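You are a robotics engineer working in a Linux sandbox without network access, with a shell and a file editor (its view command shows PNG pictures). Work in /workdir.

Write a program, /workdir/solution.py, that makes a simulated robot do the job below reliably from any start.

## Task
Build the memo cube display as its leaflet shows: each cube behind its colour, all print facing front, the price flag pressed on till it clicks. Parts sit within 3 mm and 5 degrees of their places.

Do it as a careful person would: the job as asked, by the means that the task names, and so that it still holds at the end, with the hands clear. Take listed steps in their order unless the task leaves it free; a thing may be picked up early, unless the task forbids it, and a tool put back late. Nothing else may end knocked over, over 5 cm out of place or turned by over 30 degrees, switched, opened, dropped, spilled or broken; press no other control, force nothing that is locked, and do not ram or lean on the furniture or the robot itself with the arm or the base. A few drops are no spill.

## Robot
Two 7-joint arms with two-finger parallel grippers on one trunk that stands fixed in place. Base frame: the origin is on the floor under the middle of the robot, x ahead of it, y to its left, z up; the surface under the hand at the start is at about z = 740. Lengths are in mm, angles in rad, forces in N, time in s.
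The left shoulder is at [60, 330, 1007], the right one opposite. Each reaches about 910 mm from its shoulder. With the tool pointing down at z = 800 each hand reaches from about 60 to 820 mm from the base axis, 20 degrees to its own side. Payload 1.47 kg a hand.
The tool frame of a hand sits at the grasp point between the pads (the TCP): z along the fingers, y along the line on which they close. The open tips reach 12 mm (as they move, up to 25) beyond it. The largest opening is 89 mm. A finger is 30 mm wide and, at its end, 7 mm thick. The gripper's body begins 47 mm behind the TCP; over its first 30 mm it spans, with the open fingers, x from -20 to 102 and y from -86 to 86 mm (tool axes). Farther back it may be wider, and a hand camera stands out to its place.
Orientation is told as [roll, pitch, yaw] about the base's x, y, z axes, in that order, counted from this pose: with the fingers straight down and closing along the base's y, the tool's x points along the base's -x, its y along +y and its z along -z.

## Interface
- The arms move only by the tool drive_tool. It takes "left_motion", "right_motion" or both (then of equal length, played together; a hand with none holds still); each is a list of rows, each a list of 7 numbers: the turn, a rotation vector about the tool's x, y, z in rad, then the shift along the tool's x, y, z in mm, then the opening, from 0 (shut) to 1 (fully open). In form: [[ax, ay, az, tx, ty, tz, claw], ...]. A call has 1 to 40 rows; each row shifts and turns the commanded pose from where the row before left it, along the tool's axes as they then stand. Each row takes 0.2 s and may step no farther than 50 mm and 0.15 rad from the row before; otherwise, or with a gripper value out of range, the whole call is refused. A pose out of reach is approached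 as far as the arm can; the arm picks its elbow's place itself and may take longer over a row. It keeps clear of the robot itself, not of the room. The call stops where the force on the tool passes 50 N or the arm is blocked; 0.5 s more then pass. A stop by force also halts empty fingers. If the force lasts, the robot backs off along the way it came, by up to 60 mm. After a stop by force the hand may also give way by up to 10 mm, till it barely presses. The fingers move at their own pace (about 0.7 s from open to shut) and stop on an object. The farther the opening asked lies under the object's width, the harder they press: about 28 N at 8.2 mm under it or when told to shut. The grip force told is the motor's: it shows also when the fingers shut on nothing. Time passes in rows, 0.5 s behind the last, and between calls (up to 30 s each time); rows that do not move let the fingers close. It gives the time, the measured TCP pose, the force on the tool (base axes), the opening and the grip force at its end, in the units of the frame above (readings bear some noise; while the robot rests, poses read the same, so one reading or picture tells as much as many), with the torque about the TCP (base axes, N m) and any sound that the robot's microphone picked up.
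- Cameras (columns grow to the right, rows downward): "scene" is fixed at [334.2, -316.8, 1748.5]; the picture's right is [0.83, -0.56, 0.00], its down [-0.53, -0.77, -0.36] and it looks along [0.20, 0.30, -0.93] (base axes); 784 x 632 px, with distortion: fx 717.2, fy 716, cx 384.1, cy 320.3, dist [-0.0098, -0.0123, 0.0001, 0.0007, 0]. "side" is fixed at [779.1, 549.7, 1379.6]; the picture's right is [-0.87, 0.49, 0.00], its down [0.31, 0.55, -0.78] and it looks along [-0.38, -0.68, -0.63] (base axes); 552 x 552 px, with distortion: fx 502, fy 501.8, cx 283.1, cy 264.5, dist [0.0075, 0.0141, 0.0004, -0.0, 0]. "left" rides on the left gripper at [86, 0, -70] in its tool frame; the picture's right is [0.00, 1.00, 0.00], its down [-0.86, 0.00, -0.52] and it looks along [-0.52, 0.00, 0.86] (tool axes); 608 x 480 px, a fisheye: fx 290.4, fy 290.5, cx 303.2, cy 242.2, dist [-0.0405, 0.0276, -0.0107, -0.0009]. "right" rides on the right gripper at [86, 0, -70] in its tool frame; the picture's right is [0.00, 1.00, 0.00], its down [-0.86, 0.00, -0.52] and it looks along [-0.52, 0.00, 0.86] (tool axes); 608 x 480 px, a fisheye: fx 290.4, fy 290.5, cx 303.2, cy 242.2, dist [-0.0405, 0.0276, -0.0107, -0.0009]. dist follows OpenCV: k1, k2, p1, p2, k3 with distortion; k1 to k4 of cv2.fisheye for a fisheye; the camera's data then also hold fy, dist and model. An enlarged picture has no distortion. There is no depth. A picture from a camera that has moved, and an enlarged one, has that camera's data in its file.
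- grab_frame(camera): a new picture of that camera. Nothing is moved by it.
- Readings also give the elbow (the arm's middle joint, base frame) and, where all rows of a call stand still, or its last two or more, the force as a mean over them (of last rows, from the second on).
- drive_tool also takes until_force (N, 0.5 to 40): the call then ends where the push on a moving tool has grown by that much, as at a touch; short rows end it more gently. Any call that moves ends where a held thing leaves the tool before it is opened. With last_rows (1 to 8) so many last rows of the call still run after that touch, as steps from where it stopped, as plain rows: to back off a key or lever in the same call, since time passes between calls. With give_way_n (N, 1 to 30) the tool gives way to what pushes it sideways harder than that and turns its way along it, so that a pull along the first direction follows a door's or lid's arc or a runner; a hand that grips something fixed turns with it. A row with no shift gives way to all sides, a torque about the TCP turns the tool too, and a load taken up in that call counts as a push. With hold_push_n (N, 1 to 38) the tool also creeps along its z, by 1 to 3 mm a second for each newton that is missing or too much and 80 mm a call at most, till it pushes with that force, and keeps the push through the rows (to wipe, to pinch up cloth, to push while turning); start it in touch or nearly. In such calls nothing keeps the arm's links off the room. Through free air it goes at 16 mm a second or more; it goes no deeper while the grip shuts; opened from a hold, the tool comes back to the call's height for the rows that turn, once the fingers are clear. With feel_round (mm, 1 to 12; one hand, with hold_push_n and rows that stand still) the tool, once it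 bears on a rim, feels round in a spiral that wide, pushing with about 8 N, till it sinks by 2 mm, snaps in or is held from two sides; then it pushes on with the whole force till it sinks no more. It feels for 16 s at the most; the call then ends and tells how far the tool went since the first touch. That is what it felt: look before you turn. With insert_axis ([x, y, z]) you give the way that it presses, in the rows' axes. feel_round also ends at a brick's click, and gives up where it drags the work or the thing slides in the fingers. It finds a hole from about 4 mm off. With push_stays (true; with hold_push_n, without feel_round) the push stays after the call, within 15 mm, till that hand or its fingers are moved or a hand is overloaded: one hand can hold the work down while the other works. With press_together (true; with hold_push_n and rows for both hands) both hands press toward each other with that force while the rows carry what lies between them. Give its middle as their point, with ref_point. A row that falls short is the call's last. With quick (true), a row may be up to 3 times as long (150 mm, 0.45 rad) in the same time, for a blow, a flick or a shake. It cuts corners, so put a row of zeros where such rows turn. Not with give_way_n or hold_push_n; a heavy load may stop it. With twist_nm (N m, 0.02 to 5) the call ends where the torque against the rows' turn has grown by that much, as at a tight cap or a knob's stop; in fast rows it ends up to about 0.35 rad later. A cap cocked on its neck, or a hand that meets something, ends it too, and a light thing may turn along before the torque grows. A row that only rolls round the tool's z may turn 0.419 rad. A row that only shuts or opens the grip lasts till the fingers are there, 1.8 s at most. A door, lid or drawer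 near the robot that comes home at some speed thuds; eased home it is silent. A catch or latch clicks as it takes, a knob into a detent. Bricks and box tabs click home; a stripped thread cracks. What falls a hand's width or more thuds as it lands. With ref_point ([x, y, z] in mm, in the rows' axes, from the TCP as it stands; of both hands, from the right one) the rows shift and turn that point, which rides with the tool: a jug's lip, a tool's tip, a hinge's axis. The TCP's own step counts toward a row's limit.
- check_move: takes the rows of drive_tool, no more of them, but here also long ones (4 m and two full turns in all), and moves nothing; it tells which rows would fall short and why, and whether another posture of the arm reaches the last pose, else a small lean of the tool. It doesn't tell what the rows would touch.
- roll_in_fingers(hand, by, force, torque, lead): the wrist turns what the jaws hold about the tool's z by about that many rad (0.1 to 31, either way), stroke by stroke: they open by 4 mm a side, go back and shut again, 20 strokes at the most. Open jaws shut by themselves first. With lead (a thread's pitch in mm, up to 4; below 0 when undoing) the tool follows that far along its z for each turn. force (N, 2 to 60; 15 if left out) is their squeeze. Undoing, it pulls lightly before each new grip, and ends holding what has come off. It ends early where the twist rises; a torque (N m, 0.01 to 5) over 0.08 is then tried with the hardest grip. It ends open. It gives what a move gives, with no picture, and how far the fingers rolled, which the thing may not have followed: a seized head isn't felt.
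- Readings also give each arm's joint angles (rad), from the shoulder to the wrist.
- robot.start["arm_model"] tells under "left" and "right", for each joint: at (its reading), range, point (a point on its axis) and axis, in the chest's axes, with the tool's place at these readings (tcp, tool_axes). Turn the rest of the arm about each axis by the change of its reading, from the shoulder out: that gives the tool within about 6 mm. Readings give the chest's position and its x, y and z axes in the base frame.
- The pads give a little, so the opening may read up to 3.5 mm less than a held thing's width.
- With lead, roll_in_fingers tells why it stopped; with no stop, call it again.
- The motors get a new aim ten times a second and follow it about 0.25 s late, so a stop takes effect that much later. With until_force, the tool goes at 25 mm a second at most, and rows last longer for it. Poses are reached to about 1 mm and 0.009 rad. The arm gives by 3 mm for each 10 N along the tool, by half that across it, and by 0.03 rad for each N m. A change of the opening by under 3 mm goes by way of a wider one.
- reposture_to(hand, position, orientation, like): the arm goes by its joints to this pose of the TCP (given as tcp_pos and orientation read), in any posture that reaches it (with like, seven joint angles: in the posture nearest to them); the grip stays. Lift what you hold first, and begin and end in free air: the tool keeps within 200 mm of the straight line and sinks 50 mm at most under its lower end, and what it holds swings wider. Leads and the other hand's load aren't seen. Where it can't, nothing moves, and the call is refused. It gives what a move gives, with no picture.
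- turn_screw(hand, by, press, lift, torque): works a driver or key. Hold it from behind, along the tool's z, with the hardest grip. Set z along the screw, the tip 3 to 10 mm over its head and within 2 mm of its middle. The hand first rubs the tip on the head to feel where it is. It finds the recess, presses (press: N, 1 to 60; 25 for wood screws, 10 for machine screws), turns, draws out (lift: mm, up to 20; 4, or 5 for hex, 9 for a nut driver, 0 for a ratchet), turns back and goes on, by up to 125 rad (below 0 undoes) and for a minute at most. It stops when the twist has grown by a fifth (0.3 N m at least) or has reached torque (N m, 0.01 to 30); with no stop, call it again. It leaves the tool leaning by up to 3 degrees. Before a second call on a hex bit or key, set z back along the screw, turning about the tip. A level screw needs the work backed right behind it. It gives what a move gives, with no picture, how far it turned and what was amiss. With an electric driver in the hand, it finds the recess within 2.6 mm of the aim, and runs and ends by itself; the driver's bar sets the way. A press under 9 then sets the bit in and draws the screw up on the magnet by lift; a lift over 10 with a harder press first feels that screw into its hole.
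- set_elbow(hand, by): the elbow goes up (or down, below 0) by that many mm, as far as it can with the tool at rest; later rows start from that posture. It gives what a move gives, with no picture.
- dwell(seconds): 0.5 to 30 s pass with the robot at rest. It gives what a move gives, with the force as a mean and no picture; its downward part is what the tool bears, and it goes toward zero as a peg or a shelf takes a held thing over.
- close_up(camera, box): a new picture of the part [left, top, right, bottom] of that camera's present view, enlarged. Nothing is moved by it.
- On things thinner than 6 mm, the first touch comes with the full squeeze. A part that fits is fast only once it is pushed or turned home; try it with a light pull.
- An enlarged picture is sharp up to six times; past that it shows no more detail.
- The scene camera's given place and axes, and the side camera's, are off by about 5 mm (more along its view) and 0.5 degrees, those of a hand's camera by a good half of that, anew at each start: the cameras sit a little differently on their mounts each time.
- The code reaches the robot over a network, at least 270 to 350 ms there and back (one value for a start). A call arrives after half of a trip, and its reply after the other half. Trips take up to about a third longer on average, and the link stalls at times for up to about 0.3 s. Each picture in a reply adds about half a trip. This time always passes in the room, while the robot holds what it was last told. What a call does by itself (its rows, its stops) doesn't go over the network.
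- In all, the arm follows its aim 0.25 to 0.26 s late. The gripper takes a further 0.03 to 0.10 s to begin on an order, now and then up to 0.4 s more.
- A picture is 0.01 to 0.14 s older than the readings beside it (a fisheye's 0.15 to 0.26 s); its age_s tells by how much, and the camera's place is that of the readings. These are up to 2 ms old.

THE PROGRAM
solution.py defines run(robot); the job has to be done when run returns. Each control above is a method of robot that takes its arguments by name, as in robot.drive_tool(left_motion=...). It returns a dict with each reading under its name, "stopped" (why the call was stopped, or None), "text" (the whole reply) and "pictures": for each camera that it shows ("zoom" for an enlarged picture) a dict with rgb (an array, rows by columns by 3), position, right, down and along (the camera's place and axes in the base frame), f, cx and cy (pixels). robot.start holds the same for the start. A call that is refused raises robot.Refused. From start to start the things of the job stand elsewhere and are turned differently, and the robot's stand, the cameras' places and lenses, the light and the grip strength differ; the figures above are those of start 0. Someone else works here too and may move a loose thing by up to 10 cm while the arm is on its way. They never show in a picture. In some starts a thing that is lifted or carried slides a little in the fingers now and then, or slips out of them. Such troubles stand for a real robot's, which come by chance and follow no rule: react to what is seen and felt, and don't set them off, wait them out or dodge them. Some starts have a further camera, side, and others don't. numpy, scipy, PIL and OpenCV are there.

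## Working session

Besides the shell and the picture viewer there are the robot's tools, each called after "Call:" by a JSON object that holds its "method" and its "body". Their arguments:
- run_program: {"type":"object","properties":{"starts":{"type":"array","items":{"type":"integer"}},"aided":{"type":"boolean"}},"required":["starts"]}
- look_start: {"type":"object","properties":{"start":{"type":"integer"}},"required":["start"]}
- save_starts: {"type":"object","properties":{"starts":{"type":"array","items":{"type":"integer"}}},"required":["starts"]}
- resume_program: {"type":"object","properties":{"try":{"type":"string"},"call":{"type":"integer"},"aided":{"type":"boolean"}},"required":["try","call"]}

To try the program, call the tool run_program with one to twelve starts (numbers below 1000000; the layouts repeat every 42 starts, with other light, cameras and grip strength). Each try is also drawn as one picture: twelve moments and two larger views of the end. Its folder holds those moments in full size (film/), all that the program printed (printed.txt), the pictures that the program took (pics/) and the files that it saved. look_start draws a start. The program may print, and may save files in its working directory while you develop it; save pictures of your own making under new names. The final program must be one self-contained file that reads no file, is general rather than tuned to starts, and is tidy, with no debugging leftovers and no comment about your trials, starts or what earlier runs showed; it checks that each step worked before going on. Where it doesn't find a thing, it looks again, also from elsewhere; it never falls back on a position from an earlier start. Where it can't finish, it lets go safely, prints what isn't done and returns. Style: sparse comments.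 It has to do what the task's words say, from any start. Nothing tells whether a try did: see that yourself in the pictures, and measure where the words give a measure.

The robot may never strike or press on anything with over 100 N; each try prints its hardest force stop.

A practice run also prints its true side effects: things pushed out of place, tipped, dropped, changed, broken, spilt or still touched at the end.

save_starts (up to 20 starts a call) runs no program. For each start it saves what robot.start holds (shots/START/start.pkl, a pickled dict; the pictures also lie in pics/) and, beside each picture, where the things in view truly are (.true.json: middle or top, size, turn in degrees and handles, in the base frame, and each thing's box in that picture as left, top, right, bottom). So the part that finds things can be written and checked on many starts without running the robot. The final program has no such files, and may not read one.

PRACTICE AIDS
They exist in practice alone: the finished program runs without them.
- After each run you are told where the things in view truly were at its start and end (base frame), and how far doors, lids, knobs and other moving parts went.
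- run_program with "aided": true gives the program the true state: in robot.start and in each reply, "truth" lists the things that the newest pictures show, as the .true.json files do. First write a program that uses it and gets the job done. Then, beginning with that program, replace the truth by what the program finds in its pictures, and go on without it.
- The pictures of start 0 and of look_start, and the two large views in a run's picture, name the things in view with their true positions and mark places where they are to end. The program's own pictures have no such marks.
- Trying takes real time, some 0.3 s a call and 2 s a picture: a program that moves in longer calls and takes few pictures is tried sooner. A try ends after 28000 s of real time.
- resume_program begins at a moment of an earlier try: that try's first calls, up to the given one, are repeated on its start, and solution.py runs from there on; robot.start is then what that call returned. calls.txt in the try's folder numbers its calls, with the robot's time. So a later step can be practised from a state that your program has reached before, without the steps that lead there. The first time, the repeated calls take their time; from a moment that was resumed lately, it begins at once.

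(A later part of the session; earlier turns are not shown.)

Call:
{"method": "run_program", "body": {"starts": [82,53,76,80,55,79,78,73,64,85,86,65], "aided": true}}

```text
start 82: the program ran to its end; ended at 960 s after 526 calls; force stops 0; side effects: none; picture: runs/024_start82/film.png
truly, at the start (base frame, mm): display base middle [526.0, -13.0, 757.0], turned -6.0 degrees; divider middle [730.0, -15.0, 762.0], turned -98.0 degrees; divider middle [725.0, -54.0, 762.0], turned -98.0 degrees; divider middle [719.0, -94.0, 762.0], turned -98.0 degrees; front fence middle [774.0, -285.0, 758.0], turned 148.0 degrees; header board middle [750.0, -324.0, 808.0], turned 148.0 degrees; memo cube middle [661.0, 221.0, 765.0], turned -111.0 degrees; memo cube middle [728.0, 68.0, 765.0], turned -93.0 degrees; memo cube middle [519.0, 210.0, 765.0], turned 88.0 degrees; memo cube middle [456.0, 110.0, 765.0], turned -61.0 degrees; price flag middle [628.0, -148.0, 772.0], turned -83.0 degrees; marker cap middle [555.0, 320.0, 756.0], turned -90.0 degrees; marker cap middle [555.0, 380.0, 756.0], turned -90.0 degrees; nib holder middle [625.0, 320.0, 766.0], turned -90.0 degrees; nib holder middle [625.0, 380.0, 766.0], turned -90.0 degrees; marker cap middle [555.0, 440.0, 756.0], turned -90.0 degrees
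truly, at the end (base frame, mm): display base middle [526.0, -13.0, 757.0], turned -6.0 degrees; divider middle [525.0, -25.0, 764.0], turned -6.0 degrees; divider middle [469.0, -20.0, 764.0], turned -6.0 degrees; divider middle [580.0, -30.0, 764.0], turned -6.0 degrees; front fence middle [523.0, -51.0, 763.0], turned -6.0 degrees; header board middle [530.0, 29.0, 813.0], turned -6.0 degrees; memo cube middle [443.0, -14.0, 776.0], turned -6.0 degrees; memo cube middle [497.0, -21.0, 776.0], turned -6.0 degrees; memo cube middle [552.0, -25.0, 776.0], turned -6.0 degrees; memo cube middle [608.0, -32.0, 776.0], turned -6.0 degrees; price flag middle [595.0, 22.0, 898.0], turned -6.0 degrees; marker cap middle [555.0, 440.0, 756.0], turned -90.0 degrees; marker cap middle [555.0, 380.0, 756.0], turned -90.0 degrees; marker block middle [590.0, 600.0, 757.0], turned -90.0 degrees
the right hand met something
the flag did not go in
calls 526 cpu 38 {'drive_tool': (344, 897), 'set_elbow': (22, 35), 'grab_frame': (42, 129), 'close_up': (117, 322), 'reposture_to': (1, 4)}

start 53: the program ran to its end; ended at 780 s after 446 calls; force stops 0; side effects: none; picture: runs/024_start53/film.png
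truly, at the start (base frame, mm): display base middle [439.0, -108.0, 757.0], turned -28.0 degrees; divider middle [626.0, -123.0, 762.0], turned -88.0 degrees; divider middle [627.0, -163.0, 762.0], turned -88.0 degrees; divider middle [628.0, -203.0, 762.0], turned -88.0 degrees; front fence middle [574.0, -353.0, 758.0], turned 165.0 degrees; header board middle [562.0, -397.0, 808.0], turned 165.0 degrees; memo cube middle [619.0, 188.0, 765.0], turned -88.0 degrees; memo cube middle [635.0, 54.0, 765.0], turned -60.0 degrees; memo cube middle [418.0, 188.0, 765.0], turned 127.0 degrees; memo cube middle [447.0, 83.0, 765.0], turned 15.0 degrees; price flag middle [641.0, -271.0, 772.0], turned -88.0 degrees; marker cap middle [505.0, 270.0, 756.0], turned -90.0 degrees; nib holder middle [575.0, 270.0, 766.0], turned -90.0 degrees; board holder middle [568.0, -376.0, 749.0], turned 165.0 degrees; marker cap middle [505.0, 330.0, 756.0], turned -90.0 degrees; ink cartridge middle [665.0, 285.0, 803.0], turned -90.0 degrees
truly, at the end (base frame, mm): display base middle [439.0, -108.0, 757.0], turned -28.0 degrees; divider middle [434.0, -118.0, 764.0], turned -28.0 degrees; divider middle [385.0, -93.0, 764.0], turned -28.0 degrees; divider middle [483.0, -144.0, 764.0], turned -28.0 degrees; front fence middle [422.0, -142.0, 763.0], turned -28.0 degrees; header board middle [459.0, -71.0, 813.0], turned -28.0 degrees; memo cube middle [362.0, -78.0, 776.0], turned -28.0 degrees; memo cube middle [410.0, -105.0, 776.0], turned -28.0 degrees; memo cube middle [459.0, -130.0, 776.0], turned -28.0 degrees; memo cube middle [508.0, -156.0, 776.0], turned -28.0 degrees; price flag middle [517.0, -101.0, 898.0], turned -28.0 degrees; marker cap middle [505.0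, 390.0, 756.0], turned -90.0 degrees; marker block middle [540.0, 550.0, 757.0], turned -90.0 degrees; marker cap middle [505.0, 330.0, 756.0], turned -90.0 degrees; nib holder middle [575.0, 390.0, 766.0], turned -90.0 degrees; board holder middle [568.0, -376.0, 749.0], turned 165.0 degrees
the left hand met something
calls 446 cpu 40 {'drive_tool': (273, 689), 'set_elbow': (21, 42), 'grab_frame': (37, 129), 'close_up': (113, 345), 'reposture_to': (2, 13)}

start 76: the program ran to its end; ended at 785 s after 423 calls; force stops 0; side effects: none; picture: runs/024_start76/film.png
truly, at the start (base frame, mm): display base middle [510.0, -24.0, 757.0], turned 174.0 degrees; divider middle [724.0, -75.0, 762.0], turned -110.0 degrees; divider middle [710.0, -113.0, 762.0], turned -110.0 degrees; divider middle [697.0, -151.0, 762.0], turned -110.0 degrees; front fence middle [550.0, -339.0, 758.0], turned -172.0 degrees; header board middle [557.0, -384.0, 808.0], turned -172.0 degrees; memo cube middle [753.0, 235.0, 765.0], turned -89.0 degrees; memo cube middle [737.0, 59.0, 765.0], turned -5.0 degrees; memo cube middle [599.0, 256.0, 765.0], turned -48.0 degrees; memo cube middle [455.0, 112.0, 765.0], turned -67.0 degrees; price flag middle [606.0, -160.0, 772.0], turned 92.0 degrees; marker cap middle [555.0, 320.0, 756.0], turned -90.0 degrees; marker cap middle [555.0, 380.0, 756.0], turned -90.0 degrees; nib holder middle [625.0, 320.0, 766.0], turned -90.0 degrees; board holder middle [554.0, -362.0, 749.0], turned -172.0 degrees; nib holder middle [625.0, 380.0, 766.0], turned -90.0 degrees
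truly, at the end (base frame, mm): display base middle [510.0, -24.0, 757.0], turned 174.0 degrees; divider middle [455.0, -7.0, 764.0], turned 174.0 degrees; divider middle [567.0, -17.0, 764.0], turned 174.0 degrees; divider middle [511.0, -12.0, 764.0], turned 175.0 degrees; front fence middle [514.0, 14.0, 763.0], turned 175.0 degrees; header board middle [506.0, -65.0, 813.0], turned 174.0 degrees; memo cube middle [593.0, -22.0, 776.0], turned 174.0 degrees; memo cube middle [540.0, -17.0, 776.0], turned 174.0 degrees; memo cube middle [483.0, -11.0, 776.0], turned 174.0 degrees; memo cube middle [428.0, -6.0, 776.0], turned 174.0 degrees; price flag middle [442.0, -59.0, 898.0], turned 174.0 degrees; marker cap middle [555.0, 440.0, 756.0], turned -90.0 degrees; marker cap middle [555.0, 380.0, 756.0], turned -90.0 degrees; marker block middle [590.0, 600.0, 757.0], turned -90.0 degrees; board holder middle [554.0, -362.0, 749.0], turned -172.0 degrees
the left hand did not get to [102. 295. 945.]
the base is not where it was
calls 423 cpu 39 {'drive_tool': (253, 721), 'set_elbow': (21, 38), 'grab_frame': (35, 116), 'close_up': (112, 316), 'reposture_to': (2, 11)}

start 80: the program ran to its end; ended at 911 s after 488 calls; force stops 0; side effects: none; picture: runs/024_start80/film.png
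truly, at the start (base frame, mm): display base middle [552.0, -165.0, 757.0], turned 86.0 degrees; divider middle [669.0, -158.0, 762.0], turned -84.0 degrees; divider middle [673.0, -197.0, 762.0], turned -84.0 degrees; divider middle [677.0, -237.0, 762.0], turned -84.0 degrees; front fence middle [549.0, -422.0, 758.0], turned -151.0 degrees; header board middle [571.0, -462.0, 808.0], turned -151.0 degrees; memo cube middle [784.0, 74.0, 765.0], turned -116.0 degrees; memo cube middle [666.0, -2.0, 765.0], turned -61.0 degrees; memo cube middle [462.0, 52.0, 765.0], turned -148.0 degrees; memo cube middle [540.0, 28.0, 765.0], turned -91.0 degrees; price flag middle [436.0, -226.0, 772.0], turned 136.0 degrees; marker cap middle [555.0, 220.0, 756.0], turned -90.0 degrees; nib holder middle [625.0, 220.0, 766.0], turned -90.0 degrees; marker cap middle [555.0, 280.0, 756.0], turned -90.0 degrees; board holder middle [560.0, -443.0, 749.0], turned -151.0 degrees; nib holder middle [625.0, 280.0, 766.0], turned -90.0 degrees
truly, at the end (base frame, mm): display base middle [552.0, -165.0, 757.0], turned 86.0 degrees; divider middle [568.0, -110.0, 764.0], turned 86.0 degrees; divider middle [560.0, -221.0, 764.0], turned 86.0 degrees; divider middle [564.0, -166.0, 764.0], turned 86.0 degrees; front fence middle [590.0, -168.0, 763.0], turned 86.0 degrees; header board middle [510.0, -161.0, 813.0], turned 86.0 degrees; memo cube middle [557.0, -249.0, 776.0], turned 86.0 degrees; memo cube middle [560.0, -193.0, 776.0], turned 85.0 degrees; memo cube middle [565.0, -138.0, 776.0], turned 86.0 degrees; memo cube middle [568.0, -82.0, 776.0], turned 86.0 degrees; price flag middle [514.0, -97.0, 898.0], turned 86.0 degrees; board holder middle [560.0, -443.0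, 749.0], turned -151.0 degrees; marker block middle [590.0, 500.0, 757.0], turned -90.0 degrees; marker cap middle [555.0, 340.0, 756.0], turned -90.0 degrees; brown mailer right front ear middle [84.0, 712.0, 741.0], turned to -0.0 degrees (shut 90.0, open 0.0)
truly, parts that move: brown mailer right front ear turns from 90 (shut) to 0 (open) degrees: -0 at the start, -0 to -0 on the way, -0 at the end
the yellow cube has moved
the flag did not go in
calls 488 cpu 41 {'drive_tool': (308, 826), 'set_elbow': (16, 27), 'grab_frame': (42, 123), 'close_up': (122, 337)}

start 55: the program ran to its end; ended at 810 s after 433 calls; force stops 0; side effects: none; picture: runs/024_start55/film.png
truly, at the start (base frame, mm): display base middle [445.0, -91.0, 757.0], turned 19.0 degrees; divider middle [666.0, -80.0, 762.0], turned -88.0 degrees; divider middle [667.0, -120.0, 762.0], turned -88.0 degrees; divider middle [669.0, -160.0, 762.0], turned -88.0 degrees; front fence middle [738.0, -314.0, 758.0], turned 178.0 degrees; header board middle [737.0, -360.0, 808.0], turned 178.0 degrees; memo cube middle [754.0, 161.0, 765.0], turned -112.0 degrees; memo cube middle [660.0, 113.0, 765.0], turned 61.0 degrees; memo cube middle [482.0, 183.0, 765.0], turned -75.0 degrees; memo cube middle [552.0, 101.0, 765.0], turned -66.0 degrees; price flag middle [546.0, -242.0, 772.0], turned 23.0 degrees; board holder middle [738.0, -338.0, 749.0], turned 178.0 degrees; divider holder middle [667.0, -120.0, 748.0], turned -88.0 degrees; marker cap middle [555.0, 320.0, 756.0], turned -90.0 degrees; nib holder middle [625.0, 320.0, 766.0], turned -90.0 degrees; marker cap middle [555.0, 380.0, 756.0], turned -90.0 degrees
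truly, at the end (base frame, mm): display base middle [445.0, -91.0, 757.0], turned 19.0 degrees; divider middle [396.0, -120.0, 764.0], turned 19.0 degrees; divider middle [449.0, -102.0, 764.0], turned 19.0 degrees; divider middle [501.0, -84.0, 764.0], turned 18.0 degrees; front fence middle [457.0, -127.0, 763.0], turned 19.0 degrees; header board middle [432.0, -51.0, 813.0], turned 19.0 degrees; memo cube middle [369.0, -127.0, 776.0], turned 19.0 degrees; memo cube middle [422.0, -110.0, 776.0], turned 19.0 degrees; memo cube middle [476.0, -92.0, 776.0], turned 19.0 degrees; memo cube middle [528.0, -75.0, 776.0], turned 19.0 degrees; price flag middle [494.0, -30.0, 898.0], turned 18.0 degrees; marker cap middle [555.0, 440.0, 756.0], turned -90.0 degrees; marker cap middle [555.0, 380.0, 756.0], turned -90.0 degrees; marker block middle [590.0, 600.0, 757.0], turned -90.0 degrees
calls 433 cpu 37 {'drive_tool': (259, 768), 'set_elbow': (20, 37), 'grab_frame': (38, 125), 'close_up': (115, 340), 'reposture_to': (1, 4)}

start 79: the program ran to its end; ended at 839 s after 452 calls; force stops 0; side effects: none; picture: runs/024_start79/film.png
truly, at the start (base frame, mm): display base middle [488.0, -96.0, 757.0], turned -74.0 degrees; divider middle [647.0, -3.0, 762.0], turned -66.0 degrees; divider middle [664.0, -39.0, 762.0], turned -66.0 degrees; divider middle [680.0, -75.0, 762.0], turned -66.0 degrees; front fence middle [712.0, -282.0, 758.0], turned 175.0 degrees; header board middle [708.0, -327.0, 808.0], turned 175.0 degrees; memo cube middle [728.0, 88.0, 765.0], turned -99.0 degrees; memo cube middle [648.0, 77.0, 765.0], turned -109.0 degrees; memo cube middle [486.0, 191.0, 765.0], turned -92.0 degrees; memo cube middle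 [457.0, 94.0, 765.0], turned 38.0 degrees; price flag middle [685.0, -156.0, 772.0], turned -104.0 degrees; marker cap middle [555.0, 270.0, 756.0], turned -90.0 degrees; nib holder middle [625.0, 270.0, 766.0], turned -90.0 degrees; marker cap middle [555.0, 330.0, 756.0], turned -90.0 degrees; nib holder middle [625.0, 330.0, 766.0], turned -90.0 degrees; ink cartridge middle [715.0, 285.0, 803.0], turned -90.0 degrees
truly, at the end (base frame, mm): display base middle [488.0, -96.0, 757.0], turned -74.0 degrees; divider middle [462.0, -45.0, 764.0], turned -74.0 degrees; divider middle [477.0, -99.0, 764.0], turned -74.0 degrees; divider middle [492.0, -152.0, 764.0], turned -74.0 degrees; front fence middle [452.0, -106.0, 763.0], turned -74.0 degrees; header board middle [529.0, -85.0, 813.0], turned -74.0 degrees; memo cube middle [455.0, -18.0, 776.0], turned -74.0 degrees; memo cube middle [470.0, -71.0, 776.0], turned -74.0 degrees; memo cube middle [486.0, -126.0, 776.0], turned -74.0 degrees; memo cube middle [501.0, -178.0, 776.0], turned -74.0 degrees; price flag middle [547.0, -147.0, 898.0], turned -74.0 degrees; marker cap middle [555.0, 390.0, 756.0], turned -90.0 degrees; marker block middle [590.0, 550.0, 757.0], turned -90.0 degrees
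the divider slipped out of the fingers
calls 452 cpu 42 {'drive_tool': (281, 773), 'set_elbow': (19, 38), 'grab_frame': (37, 123), 'close_up': (115, 333)}

start 78: the program ran to its end; ended at 782 s after 439 calls; force stops 0; side effects: none; picture: runs/024_start78/film.png
truly, at the start (base frame, mm): display base middle [453.0, 44.0, 757.0], turned -51.0 degrees; divider middle [733.0, 87.0, 762.0], turned -114.0 degrees; divider middle [716.0, 50.0, 762.0], turned -114.0 degrees; divider middle [700.0, 14.0, 762.0], turned -114.0 degrees; front fence middle [595.0, -230.0, 758.0], turned -164.0 degrees; header board middle [607.0, -274.0, 808.0], turned -164.0 degrees; memo cube middle [736.0, 300.0, 765.0], turned -126.0 degrees; memo cube middle [640.0, 174.0, 765.0], turned -141.0 degrees; memo cube middle [464.0, 237.0, 765.0], turned -51.0 degrees; memo cube middle [633.0, 267.0, 765.0], turned -84.0 degrees; price flag middle [642.0, -83.0, 772.0], turned -133.0 degrees; board holder middle [601.0, -253.0, 749.0], turned -164.0 degrees; marker cap middle [555.0, 420.0, 756.0], turned -90.0 degrees; marker cap middle [555.0, 480.0, 756.0], turned -90.0 degrees; nib holder middle [625.0, 420.0, 766.0], turned -90.0 degrees; nib holder middle [625.0, 480.0, 766.0], turned -90.0 degrees
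truly, at the end (base frame, mm): display base middle [453.0, 44.0, 757.0], turned -51.0 degrees; divider middle [409.0, 80.0, 764.0], turned -51.0 degrees; divider middle [444.0, 37.0, 764.0], turned -51.0 degrees; divider middle [479.0, -6.0, 764.0], turned -51.0 degrees; front fence middle [423.0, 21.0, 763.0], turned -51.0 degrees; header board middle [486.0, 71.0, 813.0], turned -51.0 degrees; memo cube middle [393.0, 102.0, 776.0], turned -51.0 degrees; memo cube middle [429.0, 60.0, 776.0], turned -51.0 degrees; memo cube middle [463.0, 16.0, 776.0], turned -51.0 degrees; memo cube middle [498.0, -27.0, 776.0], turned -51.0 degrees; price flag middle [527.0, 21.0, 898.0], turned -52.0 degrees; marker cap middle [555.0, 540.0, 756.0], turned -90.0 degrees; marker cap middle [555.0, 480.0, 756.0], turned -90.0 degrees; marker cap middle [555.0, 420.0, 756.0], turned -90.0 degrees
the fence rests on a wall
the yellow cube has moved
calls 439 cpu 38 {'set_elbow': (12, 23), 'drive_tool': (272, 751), 'grab_frame': (37, 119), 'close_up': (117, 333), 'reposture_to': (1, 5)}

start 73: the program ran to its end; ended at 777 s after 418 calls; force stops 0; side effects: none; picture: runs/024_start73/film.png
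truly, at the start (base frame, mm): display base middle [439.0, -34.0, 757.0], turned 11.0 degrees; divider middle [648.0, 23.0, 762.0], turned -72.0 degrees; divider middle [660.0, -15.0, 762.0], turned -72.0 degrees; divider middle [673.0, -53.0, 762.0], turned -72.0 degrees; front fence middle [783.0, -252.0, 758.0], turned 171.0 degrees; header board middle [776.0, -297.0, 808.0], turned 171.0 degrees; memo cube middle [712.0, 239.0, 765.0], turned -65.0 degrees; memo cube middle [695.0, 110.0, 765.0], turned -71.0 degrees; memo cube middle [472.0, 130.0, 765.0], turned -106.0 degrees; memo cube middle [564.0, 117.0, 765.0], turned 8.0 degrees; price flag middle [615.0, -256.0, 772.0], turned 140.0 degrees; marker cap middle [555.0, 320.0, 756.0], turned -90.0 degrees; marker cap middle [555.0, 380.0, 756.0], turned -90.0 degrees; nib holder middle [625.0, 320.0, 766.0], turned -90.0 degrees; nib holder middle [625.0, 380.0, 766.0], turned -90.0 degrees; marker cap middle [555.0, 440.0, 756.0], turned -90.0 degrees
truly, at the end (base frame, mm): display base middle [439.0, -34.0, 757.0], turned 11.0 degrees; divider middle [442.0, -45.0, 764.0], turned 11.0 degrees; divider middle [387.0, -56.0, 764.0], turned 11.0 degrees; divider middle [496.0, -35.0, 764.0], turned 11.0 degrees; front fence middle [447.0, -72.0, 763.0], turned 11.0 degrees; header board middle [431.0, 8.0, 813.0], turned 11.0 degrees; memo cube middle [359.0, -60.0, 776.0], turned 11.0 degrees; memo cube middle [413.0, -50.0, 776.0], turned 11.0 degrees; memo cube middle [469.0, -38.0, 776.0], turned 11.0 degrees; memo cube middle [524.0, -28.0, 776.0], turned 11.0 degrees; price flag middle [495.0, 20.0, 898.0], turned 11.0 degrees; marker cap middle [555.0, 440.0, 756.0], turned -90.0 degrees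; marker cap middle [555.0, 380.0, 756.0], turned -90.0 degrees; marker block middle [590.0, 600.0, 757.0], turned -90.0 degrees
the yellow cube has moved
calls 418 cpu 36 {'drive_tool': (252, 756), 'set_elbow': (15, 25), 'grab_frame': (37, 127), 'close_up': (114, 344)}

start 64: the program ran to its end; ended at 1139 s after 537 calls; force stops 0; side effects: none; picture: runs/024_start64/film.png
truly, at the start (base frame, mm): display base middle [443.0, 46.0, 757.0], turned 48.0 degrees; divider middle [645.0, -18.0, 762.0], turned -102.0 degrees; divider middle [637.0, -57.0, 762.0], turned -102.0 degrees; divider middle [629.0, -96.0, 762.0], turned -102.0 degrees; front fence middle [607.0, -219.0, 758.0], turned -164.0 degrees; header board middle [620.0, -263.0, 808.0], turned -164.0 degrees; memo cube middle [693.0, 356.0, 765.0], turned -106.0 degrees; memo cube middle [645.0, 220.0, 765.0], turned -62.0 degrees; memo cube middle [411.0, 266.0, 765.0], turned -57.0 degrees; memo cube middle [500.0, 264.0, 765.0], turned -95.0 degrees; price flag middle [466.0, -132.0, 772.0], turned -48.0 degrees; marker cap middle [505.0, 420.0, 756.0], turned -90.0 degrees; nib holder middle [575.0, 420.0, 766.0], turned -90.0 degrees; marker cap middle [505.0, 480.0, 756.0], turned -90.0 degrees; ink cartridge middle [665.0, 435.0, 803.0], turned -90.0 degrees
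truly, at the end (base frame, mm): display base middle [443.0, 47.0, 757.0], turned 48.0 degrees; divider middle [451.0, 39.0, 764.0], turned 48.0 degrees; divider middle [488.0, 80.0, 764.0], turned 48.0 degrees; divider middle [414.0, -2.0, 764.0], turned 48.0 degrees; front fence middle [471.0, 21.0, 763.0], turned 48.0 degrees; header board middle [411.0, 75.0, 813.0], turned 48.0 degrees; memo cube middle [393.0, -21.0, 776.0], turned 48.0 degrees; memo cube middle [432.0, 19.0, 776.0], turned 48.0 degrees; memo cube middle [470.0, 60.0, 776.0], turned 48.0 degrees; memo cube middle [507.0, 100.0, 776.0], turned 48.0 degrees; price flag middle [455.0, 123.0, 898.0], turned 48.0 degrees; marker cap middle [505.0, 540.0, 756.0], turned -90.0 degrees; marker cap middle [505.0, 480.0, 756.0], turned -90.0 degrees; marker cap middle [505.0, 420.0, 756.0], turned -90.0 degrees; nib holder middle [575.0, 540.0, 766.0], turned -90.0 degrees; nib holder middle [575.0, 480.0, 766.0], turned -90.0 degrees
the divider slipped out of the fingers
the yellow cube did not go in
the base is not where it was
calls 537 cpu 58 {'drive_tool': (344, 1036), 'grab_frame': (46, 131), 'close_up': (125, 344), 'set_elbow': (21, 41), 'reposture_to': (1, 4)}

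start 85: the program ran to its end; ended at 862 s after 456 calls; force stops 0; side effects: none; picture: runs/024_start85/film.png
truly, at the start (base frame, mm): display base middle [464.0, -62.0, 757.0], turned 25.0 degrees; divider middle [647.0, -79.0, 762.0], turned -61.0 degrees; divider middle [667.0, -114.0, 762.0], turned -61.0 degrees; divider middle [686.0, -149.0, 762.0], turned -61.0 degrees; front fence middle [507.0, -333.0, 758.0], turned -144.0 degrees; header board middle [534.0, -370.0, 808.0], turned -144.0 degrees; memo cube middle [682.0, 241.0, 765.0], turned -75.0 degrees; memo cube middle [672.0, 81.0, 765.0], turned -85.0 degrees; memo cube middle [598.0, 128.0, 765.0], turned -89.0 degrees; memo cube middle [457.0, 154.0, 765.0], turned -85.0 degrees; price flag middle [492.0, -203.0, 772.0], turned -108.0 degrees; board holder middle [521.0, -353.0, 749.0], turned -144.0 degrees; divider holder middle [666.0, -114.0, 748.0], turned -61.0 degrees; marker cap middle [505.0, 320.0, 756.0], turned -90.0 degrees; nib holder middle [575.0, 320.0, 766.0], turned -90.0 degrees; marker cap middle [505.0, 380.0, 756.0], turned -90.0 degrees
truly, at the end (base frame, mm): display base middle [464.0, -62.0, 757.0], turned 25.0 degrees; divider middle [419.0, -97.0, 764.0], turned 25.0 degrees; divider middle [469.0, -73.0, 764.0], turned 25.0 degrees; divider middle [519.0, -49.0, 764.0], turned 25.0 degrees; front fence middle [481.0, -97.0, 763.0], turned 25.0 degrees; header board middle [446.0, -24.0, 813.0], turned 25.0 degrees; memo cube middle [393.0, -108.0, 776.0], turned 25.0 degrees; memo cube middle [443.0, -83.0, 776.0], turned 25.0 degrees; memo cube middle [493.0, -59.0, 776.0], turned 25.0 degrees; memo cube middle [545.0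, -36.0, 776.0], turned 25.0 degrees; price flag middle [505.0, 4.0, 898.0], turned 25.0 degrees; marker cap middle [505.0, 440.0, 756.0], turned -90.0 degrees; marker cap middle [505.0, 380.0, 756.0], turned -90.0 degrees; marker block middle [540.0, 600.0, 757.0], turned -90.0 degrees; nib holder middle [575.0, 440.0, 766.0], turned -90.0 degrees; marker cap middle [505.0, 320.0, 756.0], turned -90.0 degrees
the divider slipped out of the fingers
the blue cube slipped out of the fingers
calls 456 cpu 46 {'drive_tool': (281, 787), 'set_elbow': (18, 34), 'grab_frame': (41, 126), 'close_up': (116, 329)}

start 86: the program ran to its end; ended at 818 s after 448 calls; force stops 0; side effects: none; picture: runs/024_start86/film.png
truly, at the start (base frame, mm): display base middle [401.0, -105.0, 757.0], turned -107.0 degrees; divider middle [648.0, -120.0, 762.0], turned -80.0 degrees; divider middle [654.0, -159.0, 762.0], turned -80.0 degrees; divider middle [661.0, -198.0, 762.0], turned -80.0 degrees; front fence middle [663.0, -324.0, 758.0], turned -167.0 degrees; header board middle [674.0, -369.0, 808.0], turned -167.0 degrees; memo cube middle [669.0, 262.0, 765.0], turned -167.0 degrees; memo cube middle [661.0, 84.0, 765.0], turned -128.0 degrees; memo cube middle [427.0, 180.0, 765.0], turned -75.0 degrees; memo cube middle [480.0, 83.0, 765.0], turned -106.0 degrees; price flag middle [564.0, -77.0, 772.0], turned -43.0 degrees; marker cap middle [505.0, 320.0, 756.0], turned -90.0 degrees; nib holder middle [575.0, 320.0, 766.0], turned -90.0 degrees; ink cartridge middle [665.0, 335.0, 803.0], turned -90.0 degrees; board holder middle [669.0, -348.0, 749.0], turned -167.0 degrees; marker cap middle [505.0, 380.0, 756.0], turned -90.0 degrees
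truly, at the end (base frame, mm): display base middle [401.0, -106.0, 757.0], turned -107.0 degrees; divider middle [390.0, -102.0, 764.0], turned -107.0 degrees; divider middle [373.0, -155.0, 764.0], turned -107.0 degrees; divider middle [406.0, -49.0, 764.0], turned -107.0 degrees; front fence middle [364.0, -94.0, 763.0], turned -107.0 degrees; header board middle [441.0, -118.0, 813.0], turned -107.0 degrees; memo cube middle [415.0, -23.0, 776.0], turned -107.0 degrees; memo cube middle [400.0, -76.0, 776.0], turned -107.0 degrees; memo cube middle [383.0, -128.0, 776.0], turned -107.0 degrees; memo cube middle [367.0, -183.0, 776.0], turned -107.0 degrees; price flag middle [422.0, -181.0, 898.0], turned -107.0 degrees; marker cap middle [505.0, 440.0, 756.0], turned -90.0 degrees; marker cap middle [505.0, 380.0, 756.0], turned -90.0 degrees; marker block middle [540.0, 600.0, 757.0], turned -90.0 degrees; nib holder middle [575.0, 440.0, 766.0], turned -90.0 degrees; marker cap middle [505.0, 320.0, 756.0], turned -90.0 degrees
the divider slipped out of the fingers
the pink cube slipped out of the fingers
calls 448 cpu 45 {'drive_tool': (278, 762), 'set_elbow': (16, 30), 'grab_frame': (41, 128), 'close_up': (112, 322), 'reposture_to': (1, 5)}

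start 65: the program ran to its end; ended at 875 s after 484 calls; force stops 0; side effects: none; picture: runs/024_start65/film.png
truly, at the start (base frame, mm): display base middle [500.0, -40.0, 757.0], turned -85.0 degrees; divider middle [660.0, 4.0, 762.0], turned -77.0 degrees; divider middle [669.0, -35.0, 762.0], turned -77.0 degrees; divider middle [678.0, -74.0, 762.0], turned -77.0 degrees; front fence middle [710.0, -280.0, 758.0], turned 166.0 degrees; header board middle [699.0, -324.0, 808.0], turned 166.0 degrees; memo cube middle [702.0, 251.0, 765.0], turned -63.0 degrees; memo cube middle [643.0, 145.0, 765.0], turned 80.0 degrees; memo cube middle [492.0, 227.0, 765.0], turned 82.0 degrees; memo cube middle [446.0, 151.0, 765.0], turned -10.0 degrees; price flag middle [662.0, -195.0, 772.0], turned 56.0 degrees; marker cap middle [505.0, 320.0, 756.0], turned -90.0 degrees; nib holder middle [575.0, 320.0, 766.0], turned -90.0 degrees; divider holder middle [669.0, -35.0, 748.0], turned -77.0 degrees; board holder middle [705.0, -303.0, 749.0], turned 166.0 degrees; marker cap middle [505.0, 380.0, 756.0], turned -90.0 degrees
truly, at the end (base frame, mm): display base middle [500.0, -40.0, 757.0], turned -85.0 degrees; divider middle [484.0, 15.0, 764.0], turned -85.0 degrees; divider middle [494.0, -96.0, 764.0], turned -85.0 degrees; divider middle [489.0, -40.0, 764.0], turned -85.0 degrees; front fence middle [463.0, -43.0, 763.0], turned -85.0 degrees; header board middle [543.0, -36.0, 813.0], turned -85.0 degrees; memo cube middle [483.0, 43.0, 776.0], turned -85.0 degrees; memo cube middle [489.0, -13.0, 776.0], turned -85.0 degrees; memo cube middle [494.0, -67.0, 776.0], turned -85.0 degrees; memo cube middle [498.0,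 -124.0, 776.0], turned -85.0 degrees; price flag middle [548.0, -101.0, 898.0], turned -85.0 degrees; marker cap middle [505.0, 440.0, 756.0], turned -90.0 degrees; marker cap middle [505.0, 380.0, 756.0], turned -90.0 degrees; marker block middle [540.0, 600.0, 757.0], turned -90.0 degrees; nib holder middle [575.0, 440.0, 766.0], turned -90.0 degrees; marker cap middle [505.0, 320.0, 756.0], turned -90.0 degrees
the left hand met something
the left hand met something
the left hand met something
the left hand met something
calls 484 cpu 41 {'drive_tool': (297, 811), 'set_elbow': (16, 26), 'grab_frame': (49, 146), 'close_up': (122, 341)}
```

```bash
cd /workdir && cat dev/tile.py; ls runs/024_start82/film; ls runs/024_start82/pics | tail -4; cat dev/lg
```

```text
import sys,cv2,numpy as np
# tile.py out cols [rot] [gain=g] files...
out=sys.argv[1]; cols=int(sys.argv[2]); fs=sys.argv[3:]
rot='rot' in fs; gain=[float(f[5:]) for f in fs if f.startswith('gain=')]; sc=[float(f[3:]) for f in fs if f.startswith('sc=')]
fs=[f for f in fs if f.endswith('.png')]
ims=[cv2.imread(f) for f in fs]
H,W=ims[0].shape[:2]
if sc: H,W=int(H*sc[0]),int(W*sc[0])
ims=[cv2.resize(i,(W,H),interpolation=cv2.INTER_AREA) for i in ims]
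if rot: ims=[i[::-1,::-1].copy() for i in ims]
if gain: ims=[np.clip(i*gain[0],0,255).astype(np.uint8) for i in ims]
for i,f in zip(ims,fs): cv2.putText(i,f.split('/')[-1][:-4],(4,14),0,0.45,(0,255,255),1)
while len(ims)%cols: ims.append(np.zeros_like(ims[0]))
cv2.imwrite(out,np.vstack([np.hstack(ims[i:i+cols]) for i in range(0,len(ims),cols)]))
00_0s.png
01_47s.png
02_79s.png
03_140s.png
04_223s.png
05_301s.png
06_453s.png
07_521s.png
08_607s.png
09_720s.png
10_834s.png
11_960s.png
568_zoom.json
568_zoom.png
571_scene.json
571_scene.png
#!/bin/bash
grep -vE "settle|  at |survey|near |neighbour|elbow" /workdir/runs/$1/log.txt | cut -c1-${2:-210}
```

```bash
cd /workdir && for s in 82 53 76 65; do echo "=== $s"; grep -B9 "TROUBLE" runs/024_start$s/log.txt | cut -c1-220; done
```

```text
=== 82
[295]   at r [ 630. -158.  945.] -1.26 [ 0.03  0.46  0.33  1.52 -0.15  1.19 -1.13]
[297] facing blue cube [0.42 0.11 0.11 0.09]
[297] inspect blue cube 0.76 err [0.5, 0.1, -0.2] -1 tilt 0
[298] options [((0.6), 'r', [0.0, 0.0, 51.0], (50.6)), ((0.7), 'r', [0.0, 0.0, 51.0], (50.6)), ((1.5), 'r', [0.0, 0.0, 57.0], (50.6))]
[299]   at r [ 483. -151.  876.] -1.09 [ 0.02  0.09  0.39  2.21 -0.02  0.86 -1.09]
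[300] check 0.86 [0.1  0.68 0.41] [0.63 0.17 0.42]
[302]   settle [ 3.09 -1.71 -1.71] [-5.   0.3  0.1]
[303]   settle [ 0.7  -0.08  0.39] [ 1.7 -5.1  0.1]
[304]   settle [0.8  0.02 0.19] [ 1.7 -5.1  0.1]
[306] TROUBLE the right hand met something
--
[484]   peck (-0.8, 0) [[-0.8, 0.5, 8.8], [-0.8, 0.5, 8.7]] True [0.21 0.92 0.22] [-0.01 -0.    0.01]
[486]   peck (0, 0.8) [[0.1, 2.6, 8.8], [0.1, 2.6, 8.7]] True [0.48 0.24 0.4 ] [-0.04 -0.01 -0.  ]
[488]   peck (0, -0.8) [[-1.2, 1.8, 8.8], [-1.2, 1.9, 8.7]] True [ 1.13 -0.19  0.09] [0.01 0.   0.03]
[490]   peck (1.6, 0) [[-0.6, 4.8, 8.9], [-0.6, 4.8, 8.9]] True [-0.74  0.41  0.81] [ 0.04  0.02 -0.05]
[492]   peck (-1.6, 0) [[-0.3, 0.3, 8.8], [-0.3, 0.3, 8.7]] True [-0.22  0.17  0.4 ] [-0.02 -0.04 -0.01]
[494]   peck (0.8, 1) [[-0.2, 2.5, 9.0], [-0.2, 2.6, 8.9]] True [0.29 0.12 0.8 ] [ 0.   -0.    0.02]
[496]   peck (-0.8, -1) [[-2.0, 0.4, 8.9], [-2.0, 0.5, 8.8]] True [-0.01  0.1   0.  ] [-0.02  0.01  0.02]
[498]   peck (-0.8, 1) [[-0.8, 0.8, 9.0], [-0.8, 0.9, 9.1]] True [ 0.15 -0.49  0.29] [ 0.02 -0.05 -0.  ]
[500]   peck (0.8, -1) [[-2.0, 2.1, 8.9], [-2.0, 2.2, 8.8]] True [ 0.41 -0.07  0.9 ] [ 0.   -0.01  0.02]
[500] TROUBLE the flag did not go in
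=== 53
[235]   at l [507. -22. 945.] -0.45 [-1.9  -0.43  2.45  1.65  0.3   1.17 -0.56]
[237] facing blue cube [0.12 0.1  0.48 0.11]
[237] inspect blue cube 0.9 err [-0.1, -0.3, -0.4] 0 tilt 0
[238] options [((0.6), 'l', [0.0, 0.0, 51.0], (50.6)), ((1.4), 'l', [0.0, 0.0, 51.0], (50.6)), ((1.5), 'l', [0.0, 0.0, 57.0], (50.6))]
[239]   at l [635.  53. 875.] -0.63 [-2.27 -0.77  2.52  1.34  0.46  1.18 -0.83]
[240] check 1.0 [-0.09  0.26 -0.01] [ 0.1   0.35 -0.11]
[242]   settle [1.3  2.85 0.91] [ 1.  -1.7 -0.1]
[243]   settle [ 0.78  0.28 -0.49] [ 2.7 -0.7 -0.1]
[244]   settle [ 0.2  -0.55 -0.09] [ 1.  -1.7 -0.1]
[245] TROUBLE the left hand met something
=== 76
[44]   elbow -191 [-0.17 -0.64 -0.35  2.24 -0.2   1.51 -2.38]
[45]   at l [402. 294. 945.] -1.43 [-0.04 -0.41  0.14  2.51  0.06  1.04 -1.52]
[48] travel short left [102. 295. 945.] ((69.6965839047032), (0.012320391950402037)) -0.89 [ 0.09 -1.55  0.14  2.98  0.13  1.7  -1.46] None
[49]   elbow 75 [ 0.09 -1.54  0.14  2.98  0.13  1.7  -1.47]
[50] travel short left [102. 295. 945.] ((70.26327118289662), (0.009780723625953955)) -0.9 [ 0.09 -1.53  0.13  2.97  0.13  1.7  -1.47] None
[51]   elbow 75 [ 0.09 -1.53  0.13  2.97  0.13  1.7  -1.47]
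[52] travel short left [102. 295. 945.] ((70.26295884520893), (0.009780723625953955)) -0.91 [ 0.09 -1.53  0.13  2.97  0.13  1.7  -1.47] None
[53]   elbow 75 [ 0.09 -1.53  0.13  2.97  0.13  1.7  -1.47]
[54] travel short left [102. 295. 945.] ((70.26295884520893), (0.009780723625953955)) -0.91 [ 0.09 -1.53  0.13  2.97  0.13  1.7  -1.47] None
[54] TROUBLE the left hand did not get to [102. 295. 945.]
--
[358] carry 818
[359]   at r [505. -66. 909.] 0.69 [-0.12  0.28  0.7   1.94 -0.21  0.99  0.78]
[359] post 1.3 [ 507.  235. 1026.] -1.57 36
[360]   elbow -265 [-0.47 -0.59 -0.14  2.24 -0.08  1.49 -2.52]
[361]   at l [ 507.  235. 1026.] 1.55 [-0.87 -0.14  0.81  2.02  0.58  1.3   1.32]
[362] base right 0.59 0.62 [-0.79 -0.55 -0.04] [0. 0. 0.]
[363]   at l [ 300.  520. 1080.] -2.76 [-0.47 -0.59 -0.14  2.25 -0.08  1.48 -2.52]
[364]   at r [ 300. -520. 1080.] -2.58 [-0.19 -0.63 -0.34  2.24 -0.2   1.5  -2.4 ]
[366] spot base 0.86 err [0.4, 0.7, 2.0] 0 tilt 0
[366] TROUBLE the base is not where it was
=== 65
[199]   at l [633. 384. 945.] -2.73 [-0.22  0.36  0.15  1.63 -0.06  1.15 -2.73]
[201] facing yellow cube [0.1  0.1  0.09 0.42]
[201] inspect yellow cube 0.83 err [-0.4, 0.4, -0.5] 0 tilt 0
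[201]   neighbour blue cube 0.87 err [-0.5, -1.1, -0.8] 90 tilt 0
[202] options [((16.7), 'l', [-3.0, 0.0, 52.0], (50.6)), ((18.3), 'l', [0.0, 0.0, 57.0], (50.6)), ((18.4), 'l', [3.0, 0.0, 63.0], (50.6))]
[204]   at l [700. 254. 877.] 2.13 [0.04 0.61 0.06 1.47 0.1  0.98 2.08]
[205] check 0.97 [ 0.93 -0.31  0.48] [-0.24 -0.33  0.15]
[207]   settle [ 0.43 -0.99 -2.41] [-2.3  4.4 -3.2]
[208]   settle [-0.25 -0.28 -0.21] [-1.8  3.5 -3.1]
[209] TROUBLE the left hand met something
--
[221] facing yellow cube [0.1  0.1  0.09 0.42]
[221] inspect yellow cube 0.81 err [-0.3, 0.4, -0.5] 0 tilt 0
[221]   neighbour blue cube 0.89 err [-0.2, -0.7, -1.0] 90 tilt 0
[222] options [((18.2), 'l', [-3.0, 0.0, 52.0], (50.6)), ((18.6), 'l', [3.0, 0.0, 52.0], (50.6)), ((18.8), 'l', [0.0, 0.0, 51.0], (50.6))]
[224]   at l [700. 254. 877.] 2.13 [0.07 0.62 0.01 1.46 0.14 0.99 2.06]
[225] check 0.94 [ 0.82 -0.24  0.25] [ 0.   -0.39 -0.09]
[227]   settle [-1.2  -0.51 -1.33] [-0.5  5.3 -3.2]
[228]   settle [ 0.25 -0.76 -0.24] [ 6.2 -1.3  5.2]
[229]   settle [-0.17 -0.25  0.08] [-2.7 -1.4 -2.5]
[230] TROUBLE the left hand met something
--
[240]   at l [633. 384. 945.] -2.71 [-0.42  0.39  0.39  1.61 -0.16  1.16 -2.66]
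[242] facing yellow cube [0.1  0.1  0.09 0.41]
[242] inspect yellow cube 0.82 err [-0.4, 0.3, -0.4] 0 tilt 0
[242]   neighbour blue cube 0.85 err [0.2, -0.7, -0.6] 90 tilt 0
[243] options [((17.0), 'l', [-3.0, 0.0, 52.0], (50.6)), ((18.6), 'l', [3.0, 0.0, 63.0], (50.6)), ((18.6), 'l', [3.0, 0.0, 52.0], (50.6))]
[245]   at l [700. 253. 877.] 2.15 [-0.11  0.63  0.26  1.47 -0.04  0.98  2.16]
[246] check 0.96 [ 0.41 -0.08  0.02] [-0.23 -0.37  0.12]
[248]   settle [-0.18 -0.72 -0.81] [-4.9  0.8 -0.7]
[249]   settle [-0.18 -0.37 -0.42] [ 2.3 -4.4  0.5]
[250] TROUBLE the left hand met something
--
[260]   at l [633. 384. 945.] -2.74 [-0.24  0.38  0.17  1.62 -0.06  1.16 -2.73]
[262] facing yellow cube [0.1  0.1  0.09 0.42]
[262] inspect yellow cube 0.77 err [-0.2, 0.3, -0.8] 0 tilt 0
[262]   neighbour blue cube 0.9 err [-0.3, -0.9, -0.6] 90 tilt 0
[263] options [((17.6), 'l', [-3.0, 0.0, 52.0], (50.6)), ((19.2), 'l', [3.0, 0.0, 52.0], (50.6)), ((19.2), 'l', [3.0, 0.0, 58.0], (50.6))]
[265]   at l [699. 253. 877.] 2.12 [0.   0.61 0.11 1.48 0.07 0.97 2.1 ]
[266] check 0.96 [ 0.55 -0.4   0.46] [-0.43 -0.35  0.16]
[268]   settle [ 0.01  1.33 -1.83] [-0.9  1.8  3.9]
[269]   settle [ 0.21 -0.37 -0.43] [-0.9  1.8  3.9]
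[270] TROUBLE the left hand met something
```

```bash
cd /workdir && cat > dev/ends.py <<'E'
# ends.py RUN: crops of the display from the last scene picture of each start
import sys,glob,re,json,cv2,numpy as np,os
ims=[]
for d in sorted(glob.glob(f'/workdir/runs/{sys.argv[1]}_start*'),key=lambda d:int(d.split('start')[-1])):
    im=cv2.imread(d+'/film.png'); ims.append((d,im))
print(ims[0][1].shape)
E
python3 dev/ends.py 024; for s in 82 80; do echo "=== $s"; awk '/==== flag/{f=1} f' runs/024_start$s/log.txt | grep -vE "  at |elbow" | cut -c1-170; done
```

```text
(1000, 1280, 3)
=== 82
[451] ==== flag 810
[459] facing flag [0.04 0.9 ]
[459] inspect flag 0.9 err [-0.1, -0.3, 0.2] 0 tilt 0
[460] options [((0.0), 'r', [0.0, 0.0, 45.0], (2.4)), ((0.0), 'r', [0.0, 0.0, 45.0], (2.4)), ((3.0), 'r', [4.0, 0.0, 47.0], (2.4))]
[462] check 0.97 [ 0.28  0.12 -0.26] [-0.29  0.01 -0.49]
[464]   settle [-1.65  0.51  0.78] [2.  0.2 1.6]
[465]   settle [-0.45 -0.09  0.98] [2.  0.2 1.6]
[466]   settle [-0.77 -0.44 -0.52] [-5.8  6.4  1.6]
[469] check 0.99 [-0.04  0.26 -0.06] [ 0.02 -0.09  0.12]
[470] grip 2.5 24.6 [0.6 0.8 0.6] [ 0.76 -0.27 -0.83] [-0.06  0.11 -0.19]
[471] carry 890
[472] post 1.3 [ 596.  320. 1128.] -1.57 26
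[474] base right 0.7 0.78 [-0.07  0.38  0.13] [-0.04 -0.03  0.05]
[475] base left 0.94 0.86 [ 1.31 -1.34 -0.33] [-0.47  0.17  0.15]
[476] in hand 1.0 [ 0.36  0.33 -0.03] [-0.21 -0.62 -0.07] err [0.6, 0.5, 0.2] 0 tilt 0
[476] board 0.87 [ 0.23 -0.32  0.87] [-1.07  0.06 -0.1 ]
[477]   settle [-2.22  3.04  0.59] [-4.   1.   0.3]
[478]   settle [-0.42 -0.28 -0.06] [-4.8  3.1 -0.6]
[480]   peck (0, 0) [[-1.1, 1.0, 9.0], [-1.1, 1.1, 8.9]] True [ 0.03 -0.3   0.09] [-0.01 -0.   -0.01]
[482]   peck (0.8, 0) [[-0.8, 2.6, 8.8], [-0.8, 2.6, 8.7]] True [ 0.03 -0.22  1.4 ] [-0.02 -0.04 -0.01]
[484]   peck (-0.8, 0) [[-0.8, 0.5, 8.8], [-0.8, 0.5, 8.7]] True [0.21 0.92 0.22] [-0.01 -0.    0.01]
[486]   peck (0, 0.8) [[0.1, 2.6, 8.8], [0.1, 2.6, 8.7]] True [0.48 0.24 0.4 ] [-0.04 -0.01 -0.  ]
[488]   peck (0, -0.8) [[-1.2, 1.8, 8.8], [-1.2, 1.9, 8.7]] True [ 1.13 -0.19  0.09] [0.01 0.   0.03]
[490]   peck (1.6, 0) [[-0.6, 4.8, 8.9], [-0.6, 4.8, 8.9]] True [-0.74  0.41  0.81] [ 0.04  0.02 -0.05]
[492]   peck (-1.6, 0) [[-0.3, 0.3, 8.8], [-0.3, 0.3, 8.7]] True [-0.22  0.17  0.4 ] [-0.02 -0.04 -0.01]
[494]   peck (0.8, 1) [[-0.2, 2.5, 9.0], [-0.2, 2.6, 8.9]] True [0.29 0.12 0.8 ] [ 0.   -0.    0.02]
[496]   peck (-0.8, -1) [[-2.0, 0.4, 8.9], [-2.0, 0.5, 8.8]] True [-0.01  0.1   0.  ] [-0.02  0.01  0.02]
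[498]   peck (-0.8, 1) [[-0.8, 0.8, 9.0], [-0.8, 0.9, 9.1]] True [ 0.15 -0.49  0.29] [ 0.02 -0.05 -0.  ]
[500]   peck (0.8, -1) [[-2.0, 2.1, 8.9], [-2.0, 2.2, 8.8]] True [ 0.41 -0.07  0.9 ] [ 0.   -0.01  0.02]
[500] TROUBLE the flag did not go in
[500] carry 890
[502] base right 0.81 0.84 [-0.14 -0.45  0.04] [-0.06 -0.04 -0.06]
[503] base left 0.95 0.91 [ 1.45 -0.28 -0.07] [0.04 0.21 0.21]
[504] in hand 1.0 [ 0.04 -0.03 -0.17] [ 0.1  -0.05 -0.03] err [0.8, 0.1, -0.7] 0 tilt 0
[504] board 0.94 [ 0.29 -0.23  0.07] [-0.16  0.01 -0.  ]
[505]   settle [-1.4   2.34  0.66] [-3.9  0.3  1.7]
[506]   settle [ 0.5  -0.46 -0.04] [-3.9  0.3  1.7]
[508]   peck (0, 0) [[-0.4, 2.5, 9.5], [-0.4, 2.5, 9.5]] True [-0.14 -0.62 -0.1 ] [-0.02 -0.01  0.04]
[510]   peck (0.8, 0) [[-0.7, 3.0, 9.6], [-0.7, 2.9, 9.5]] True [0.03 0.71 0.2 ] [ 0.02 -0.01 -0.  ]
[512]   peck (-0.8, 0) [[0.3, -0.6, 3.9], [0.3, -0.6, 4.0]] False [ 0.73 -0.32 -0.6 ] [ 0.   -0.04 -0.03]
[513]   click [ 0.6 -0.4  0.6] [-1.7  1.8 -0.6] [ 0.94 -0.31  0.59]
[514]   sound heard: snap
[514]   click [ 0.5  0.1 -0.2] [-1.8  1.1 -2.3] [ 1.13 -0.09  2.39]
[516]   settle [-1.56  1.73 -1.2 ] [-6.6  5.4  0.8]
[517]   settle [-0.36  0.23 -0.5 ] [0.8 8.7 2.7]
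[518]   settle [-0.86  0.23  0.7 ] [2.4 5.5 2.7]
[522] base right 0.86 0.83 [ 0.98 -0.16  0.13] [ 0.05 -0.07  0.08]
[523] base left 0.96 0.91 [ 0.44  0.14 -0.13] [0.14 0.05 0.35]
[523] board 0.84 [0.02 0.   0.03] [ 0.08  0.05 -0.03]
[523] lean -0.2
=== 80
[415] ==== flag 790
[423] facing flag [0.2  0.04]
[423] inspect flag 0.84 err [-0.2, 0.0, 0.0] 0 tilt 0
[424] options [((0.0), 'r', [0.0, 0.0, 45.0], (2.4)), ((2.1), 'r', [0.0, 0.0, 45.0], (2.4)), ((3.0), 'l', [0.0, 0.0, 45.0], (2.4))]
[427] check 0.97 [-1.09 -0.79 -0.21] [-0.27  0.06 -0.02]
[429]   settle [ 1.01 -0.74 -3.02] [2.1 2.2 0.1]
[430]   settle [ 0.48  0.38 -0.72] [3.5 3.6 0.1]
[431]   settle [ 1.01 -0.94  0.18] [2.1 2.2 0.1]
[434] check 0.98 [-0.54  0.07  0.15] [-0.03 -0.02 -0.13]
[435] grip 2.5 21.6 [ 0.3 -0.1  0.8] [0.01 0.66 0.46] [-0.29  0.11 -0.05]
[436] carry 891
[437] post 3.0 [ 232.   65. 1086.] -0.52 23
[439] base right 0.89 0.8 [ 0.2  -0.17 -0.36] [-0.   -0.08 -0.06]
[440] base left 0.86 0.85 [ 0.83  1.41 -0.13] [-0.05 -0.04 -0.03]
[441] in hand 1.0 [-0.47 -0.52  0.51] [ 0.11  0.63 -0.22] err [0.2, -1.3, -0.3] -0 tilt 0
[441] board 0.81 [ 1.48 -0.33 -0.21] [-0.05 -0.11  0.1 ]
[442]   settle [ 2.42 -0.07 -2.67] [ 4.1  0.4 -0.2]
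[443]   settle [ 0.13 -0.46 -0.88] [ 4.2  2.4 -0.2]
[444]   settle [ 0.29 -0.61 -0.11] [-5.9  1.1 -0.2]
[446]   peck (0, 0) [[1.3, -0.4, 10.3], [1.3, -0.4, 10.1]] True [-0.36 -0.53  0.8 ] [0.02 0.01 0.01]
[448]   peck (0.8, 0) [[0.7, 0.1, 10.4], [0.7, 0.1, 10.1]] True [ 0.53 -0.46  1.2 ] [-0.03  0.01  0.03]
[450]   peck (-0.8, 0) [[0.7, -1.3, 10.3], [0.7, -1.3, 10.1]] True [-0.91  0.14  0.6 ] [-0.04 -0.    0.02]
[452]   peck (0, 0.8) [[0.6, -0.4, 10.2], [0.6, -0.4, 10.0]] True [0.16 0.61 0.4 ] [-0.01 -0.02  0.02]
[454]   peck (0, -0.8) [[2.0, -0.4, 10.4], [2.0, -0.4, 10.2]] True [-0.69 -0.15  1.1 ] [-0.04  0.01 -0.03]
[456]   peck (1.6, 0) [[1.4, 1.0, 10.4], [1.4, 1.0, 10.2]] True [ 0.61 -0.16 -0.4 ] [ 0.04 -0.02  0.02]
[458]   peck (-1.6, 0) [[1.1, -1.6, 10.3], [1.1, -1.7, 10.1]] True [ 0.37 -0.97  0.4 ] [ 0.02  0.02 -0.  ]
[460]   peck (0.8, 1) [[0.6, 0.8, 10.3], [0.6, 0.8, 10.1]] True [-0.31  0.08  0.9 ] [-0.02  0.01 -0.  ]
[462]   peck (-0.8, -1) [[2.2, -1.2, 10.4], [2.2, -1.2, 10.2]] True [ 0.03  1.   -0.  ] [ 0.01  0.01 -0.01]
[464]   peck (-0.8, 1) [[0.3, -1.7, 10.3], [0.3, -1.7, 10.1]] True [-1.28 -0.29  0.8 ] [-0.03  0.02  0.01]
[466]   peck (0.8, -1) [[1.5, 0.7, 10.3], [1.5, 0.7, 10.1]] True [ 0.09 -1.2   0.1 ] [-0.01 -0.01 -0.01]
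[466] TROUBLE the flag did not go in
[466] carry 890
[468] base right 0.85 0.78 [ 0.09  0.02 -0.29] [ 0.02 -0.06 -0.01]
[469] base left 0.82 0.86 [ 0.82  0.84 -0.19] [-0.18 -0.1   0.06]
[470] in hand 0.99 [ 0.03  0.27 -0.3 ] [ 0.02 -0.11 -0.08] err [0.0, -0.8, 0.7] -0 tilt 0
[470] board 0.79 [ 0.63 -0.68  0.14] [-2.08 -0.14  0.17]
[471]   settle [ 1.91 -1.64  0.17] [ 2.8  2.1 -4.3]
[472]   settle [ 0.09 -0.15  0.24] [1.8 2.2 4.7]
[474]   peck (0, 0) [[-0.3, -0.3, 2.2], [-0.3, -0.1, 2.3]] False [-1.12  0.22 -0.09] [0.01 0.01 0.  ]
[475]   click [-0.6  0.   0.7] [ 1.6 -0.8 -1.1] [-0.42  0.23  1.21]
[476]   sound heard: snap
[476]   click [-0.9 -0.2 -0. ] [ 1.5 -0.4 -2.9] [-2.26  0.76  5.53]
[478]   settle [ 2.23 -0.67 -0.5 ] [11.   7.8  2.4]
[479]   settle [1.03 0.23 0.  ] [ 5.4 -0.8 -4.7]
[480]   settle [ 0.43  0.63 -0.2 ] [ 1.2 -3.5 -2.7]
[483] base right 0.92 0.77 [ 0.23 -0.22 -0.14] [-0.25 -0.07  0.06]
[484] base left 0.88 0.94 [ 0.57  0.98 -0.13] [ 0.02 -0.02  0.03]
[484] board 0.72 [0.47 0.08 0.1 ] [ 0.02 -0.08  0.16]
[484] lean 0.0
```

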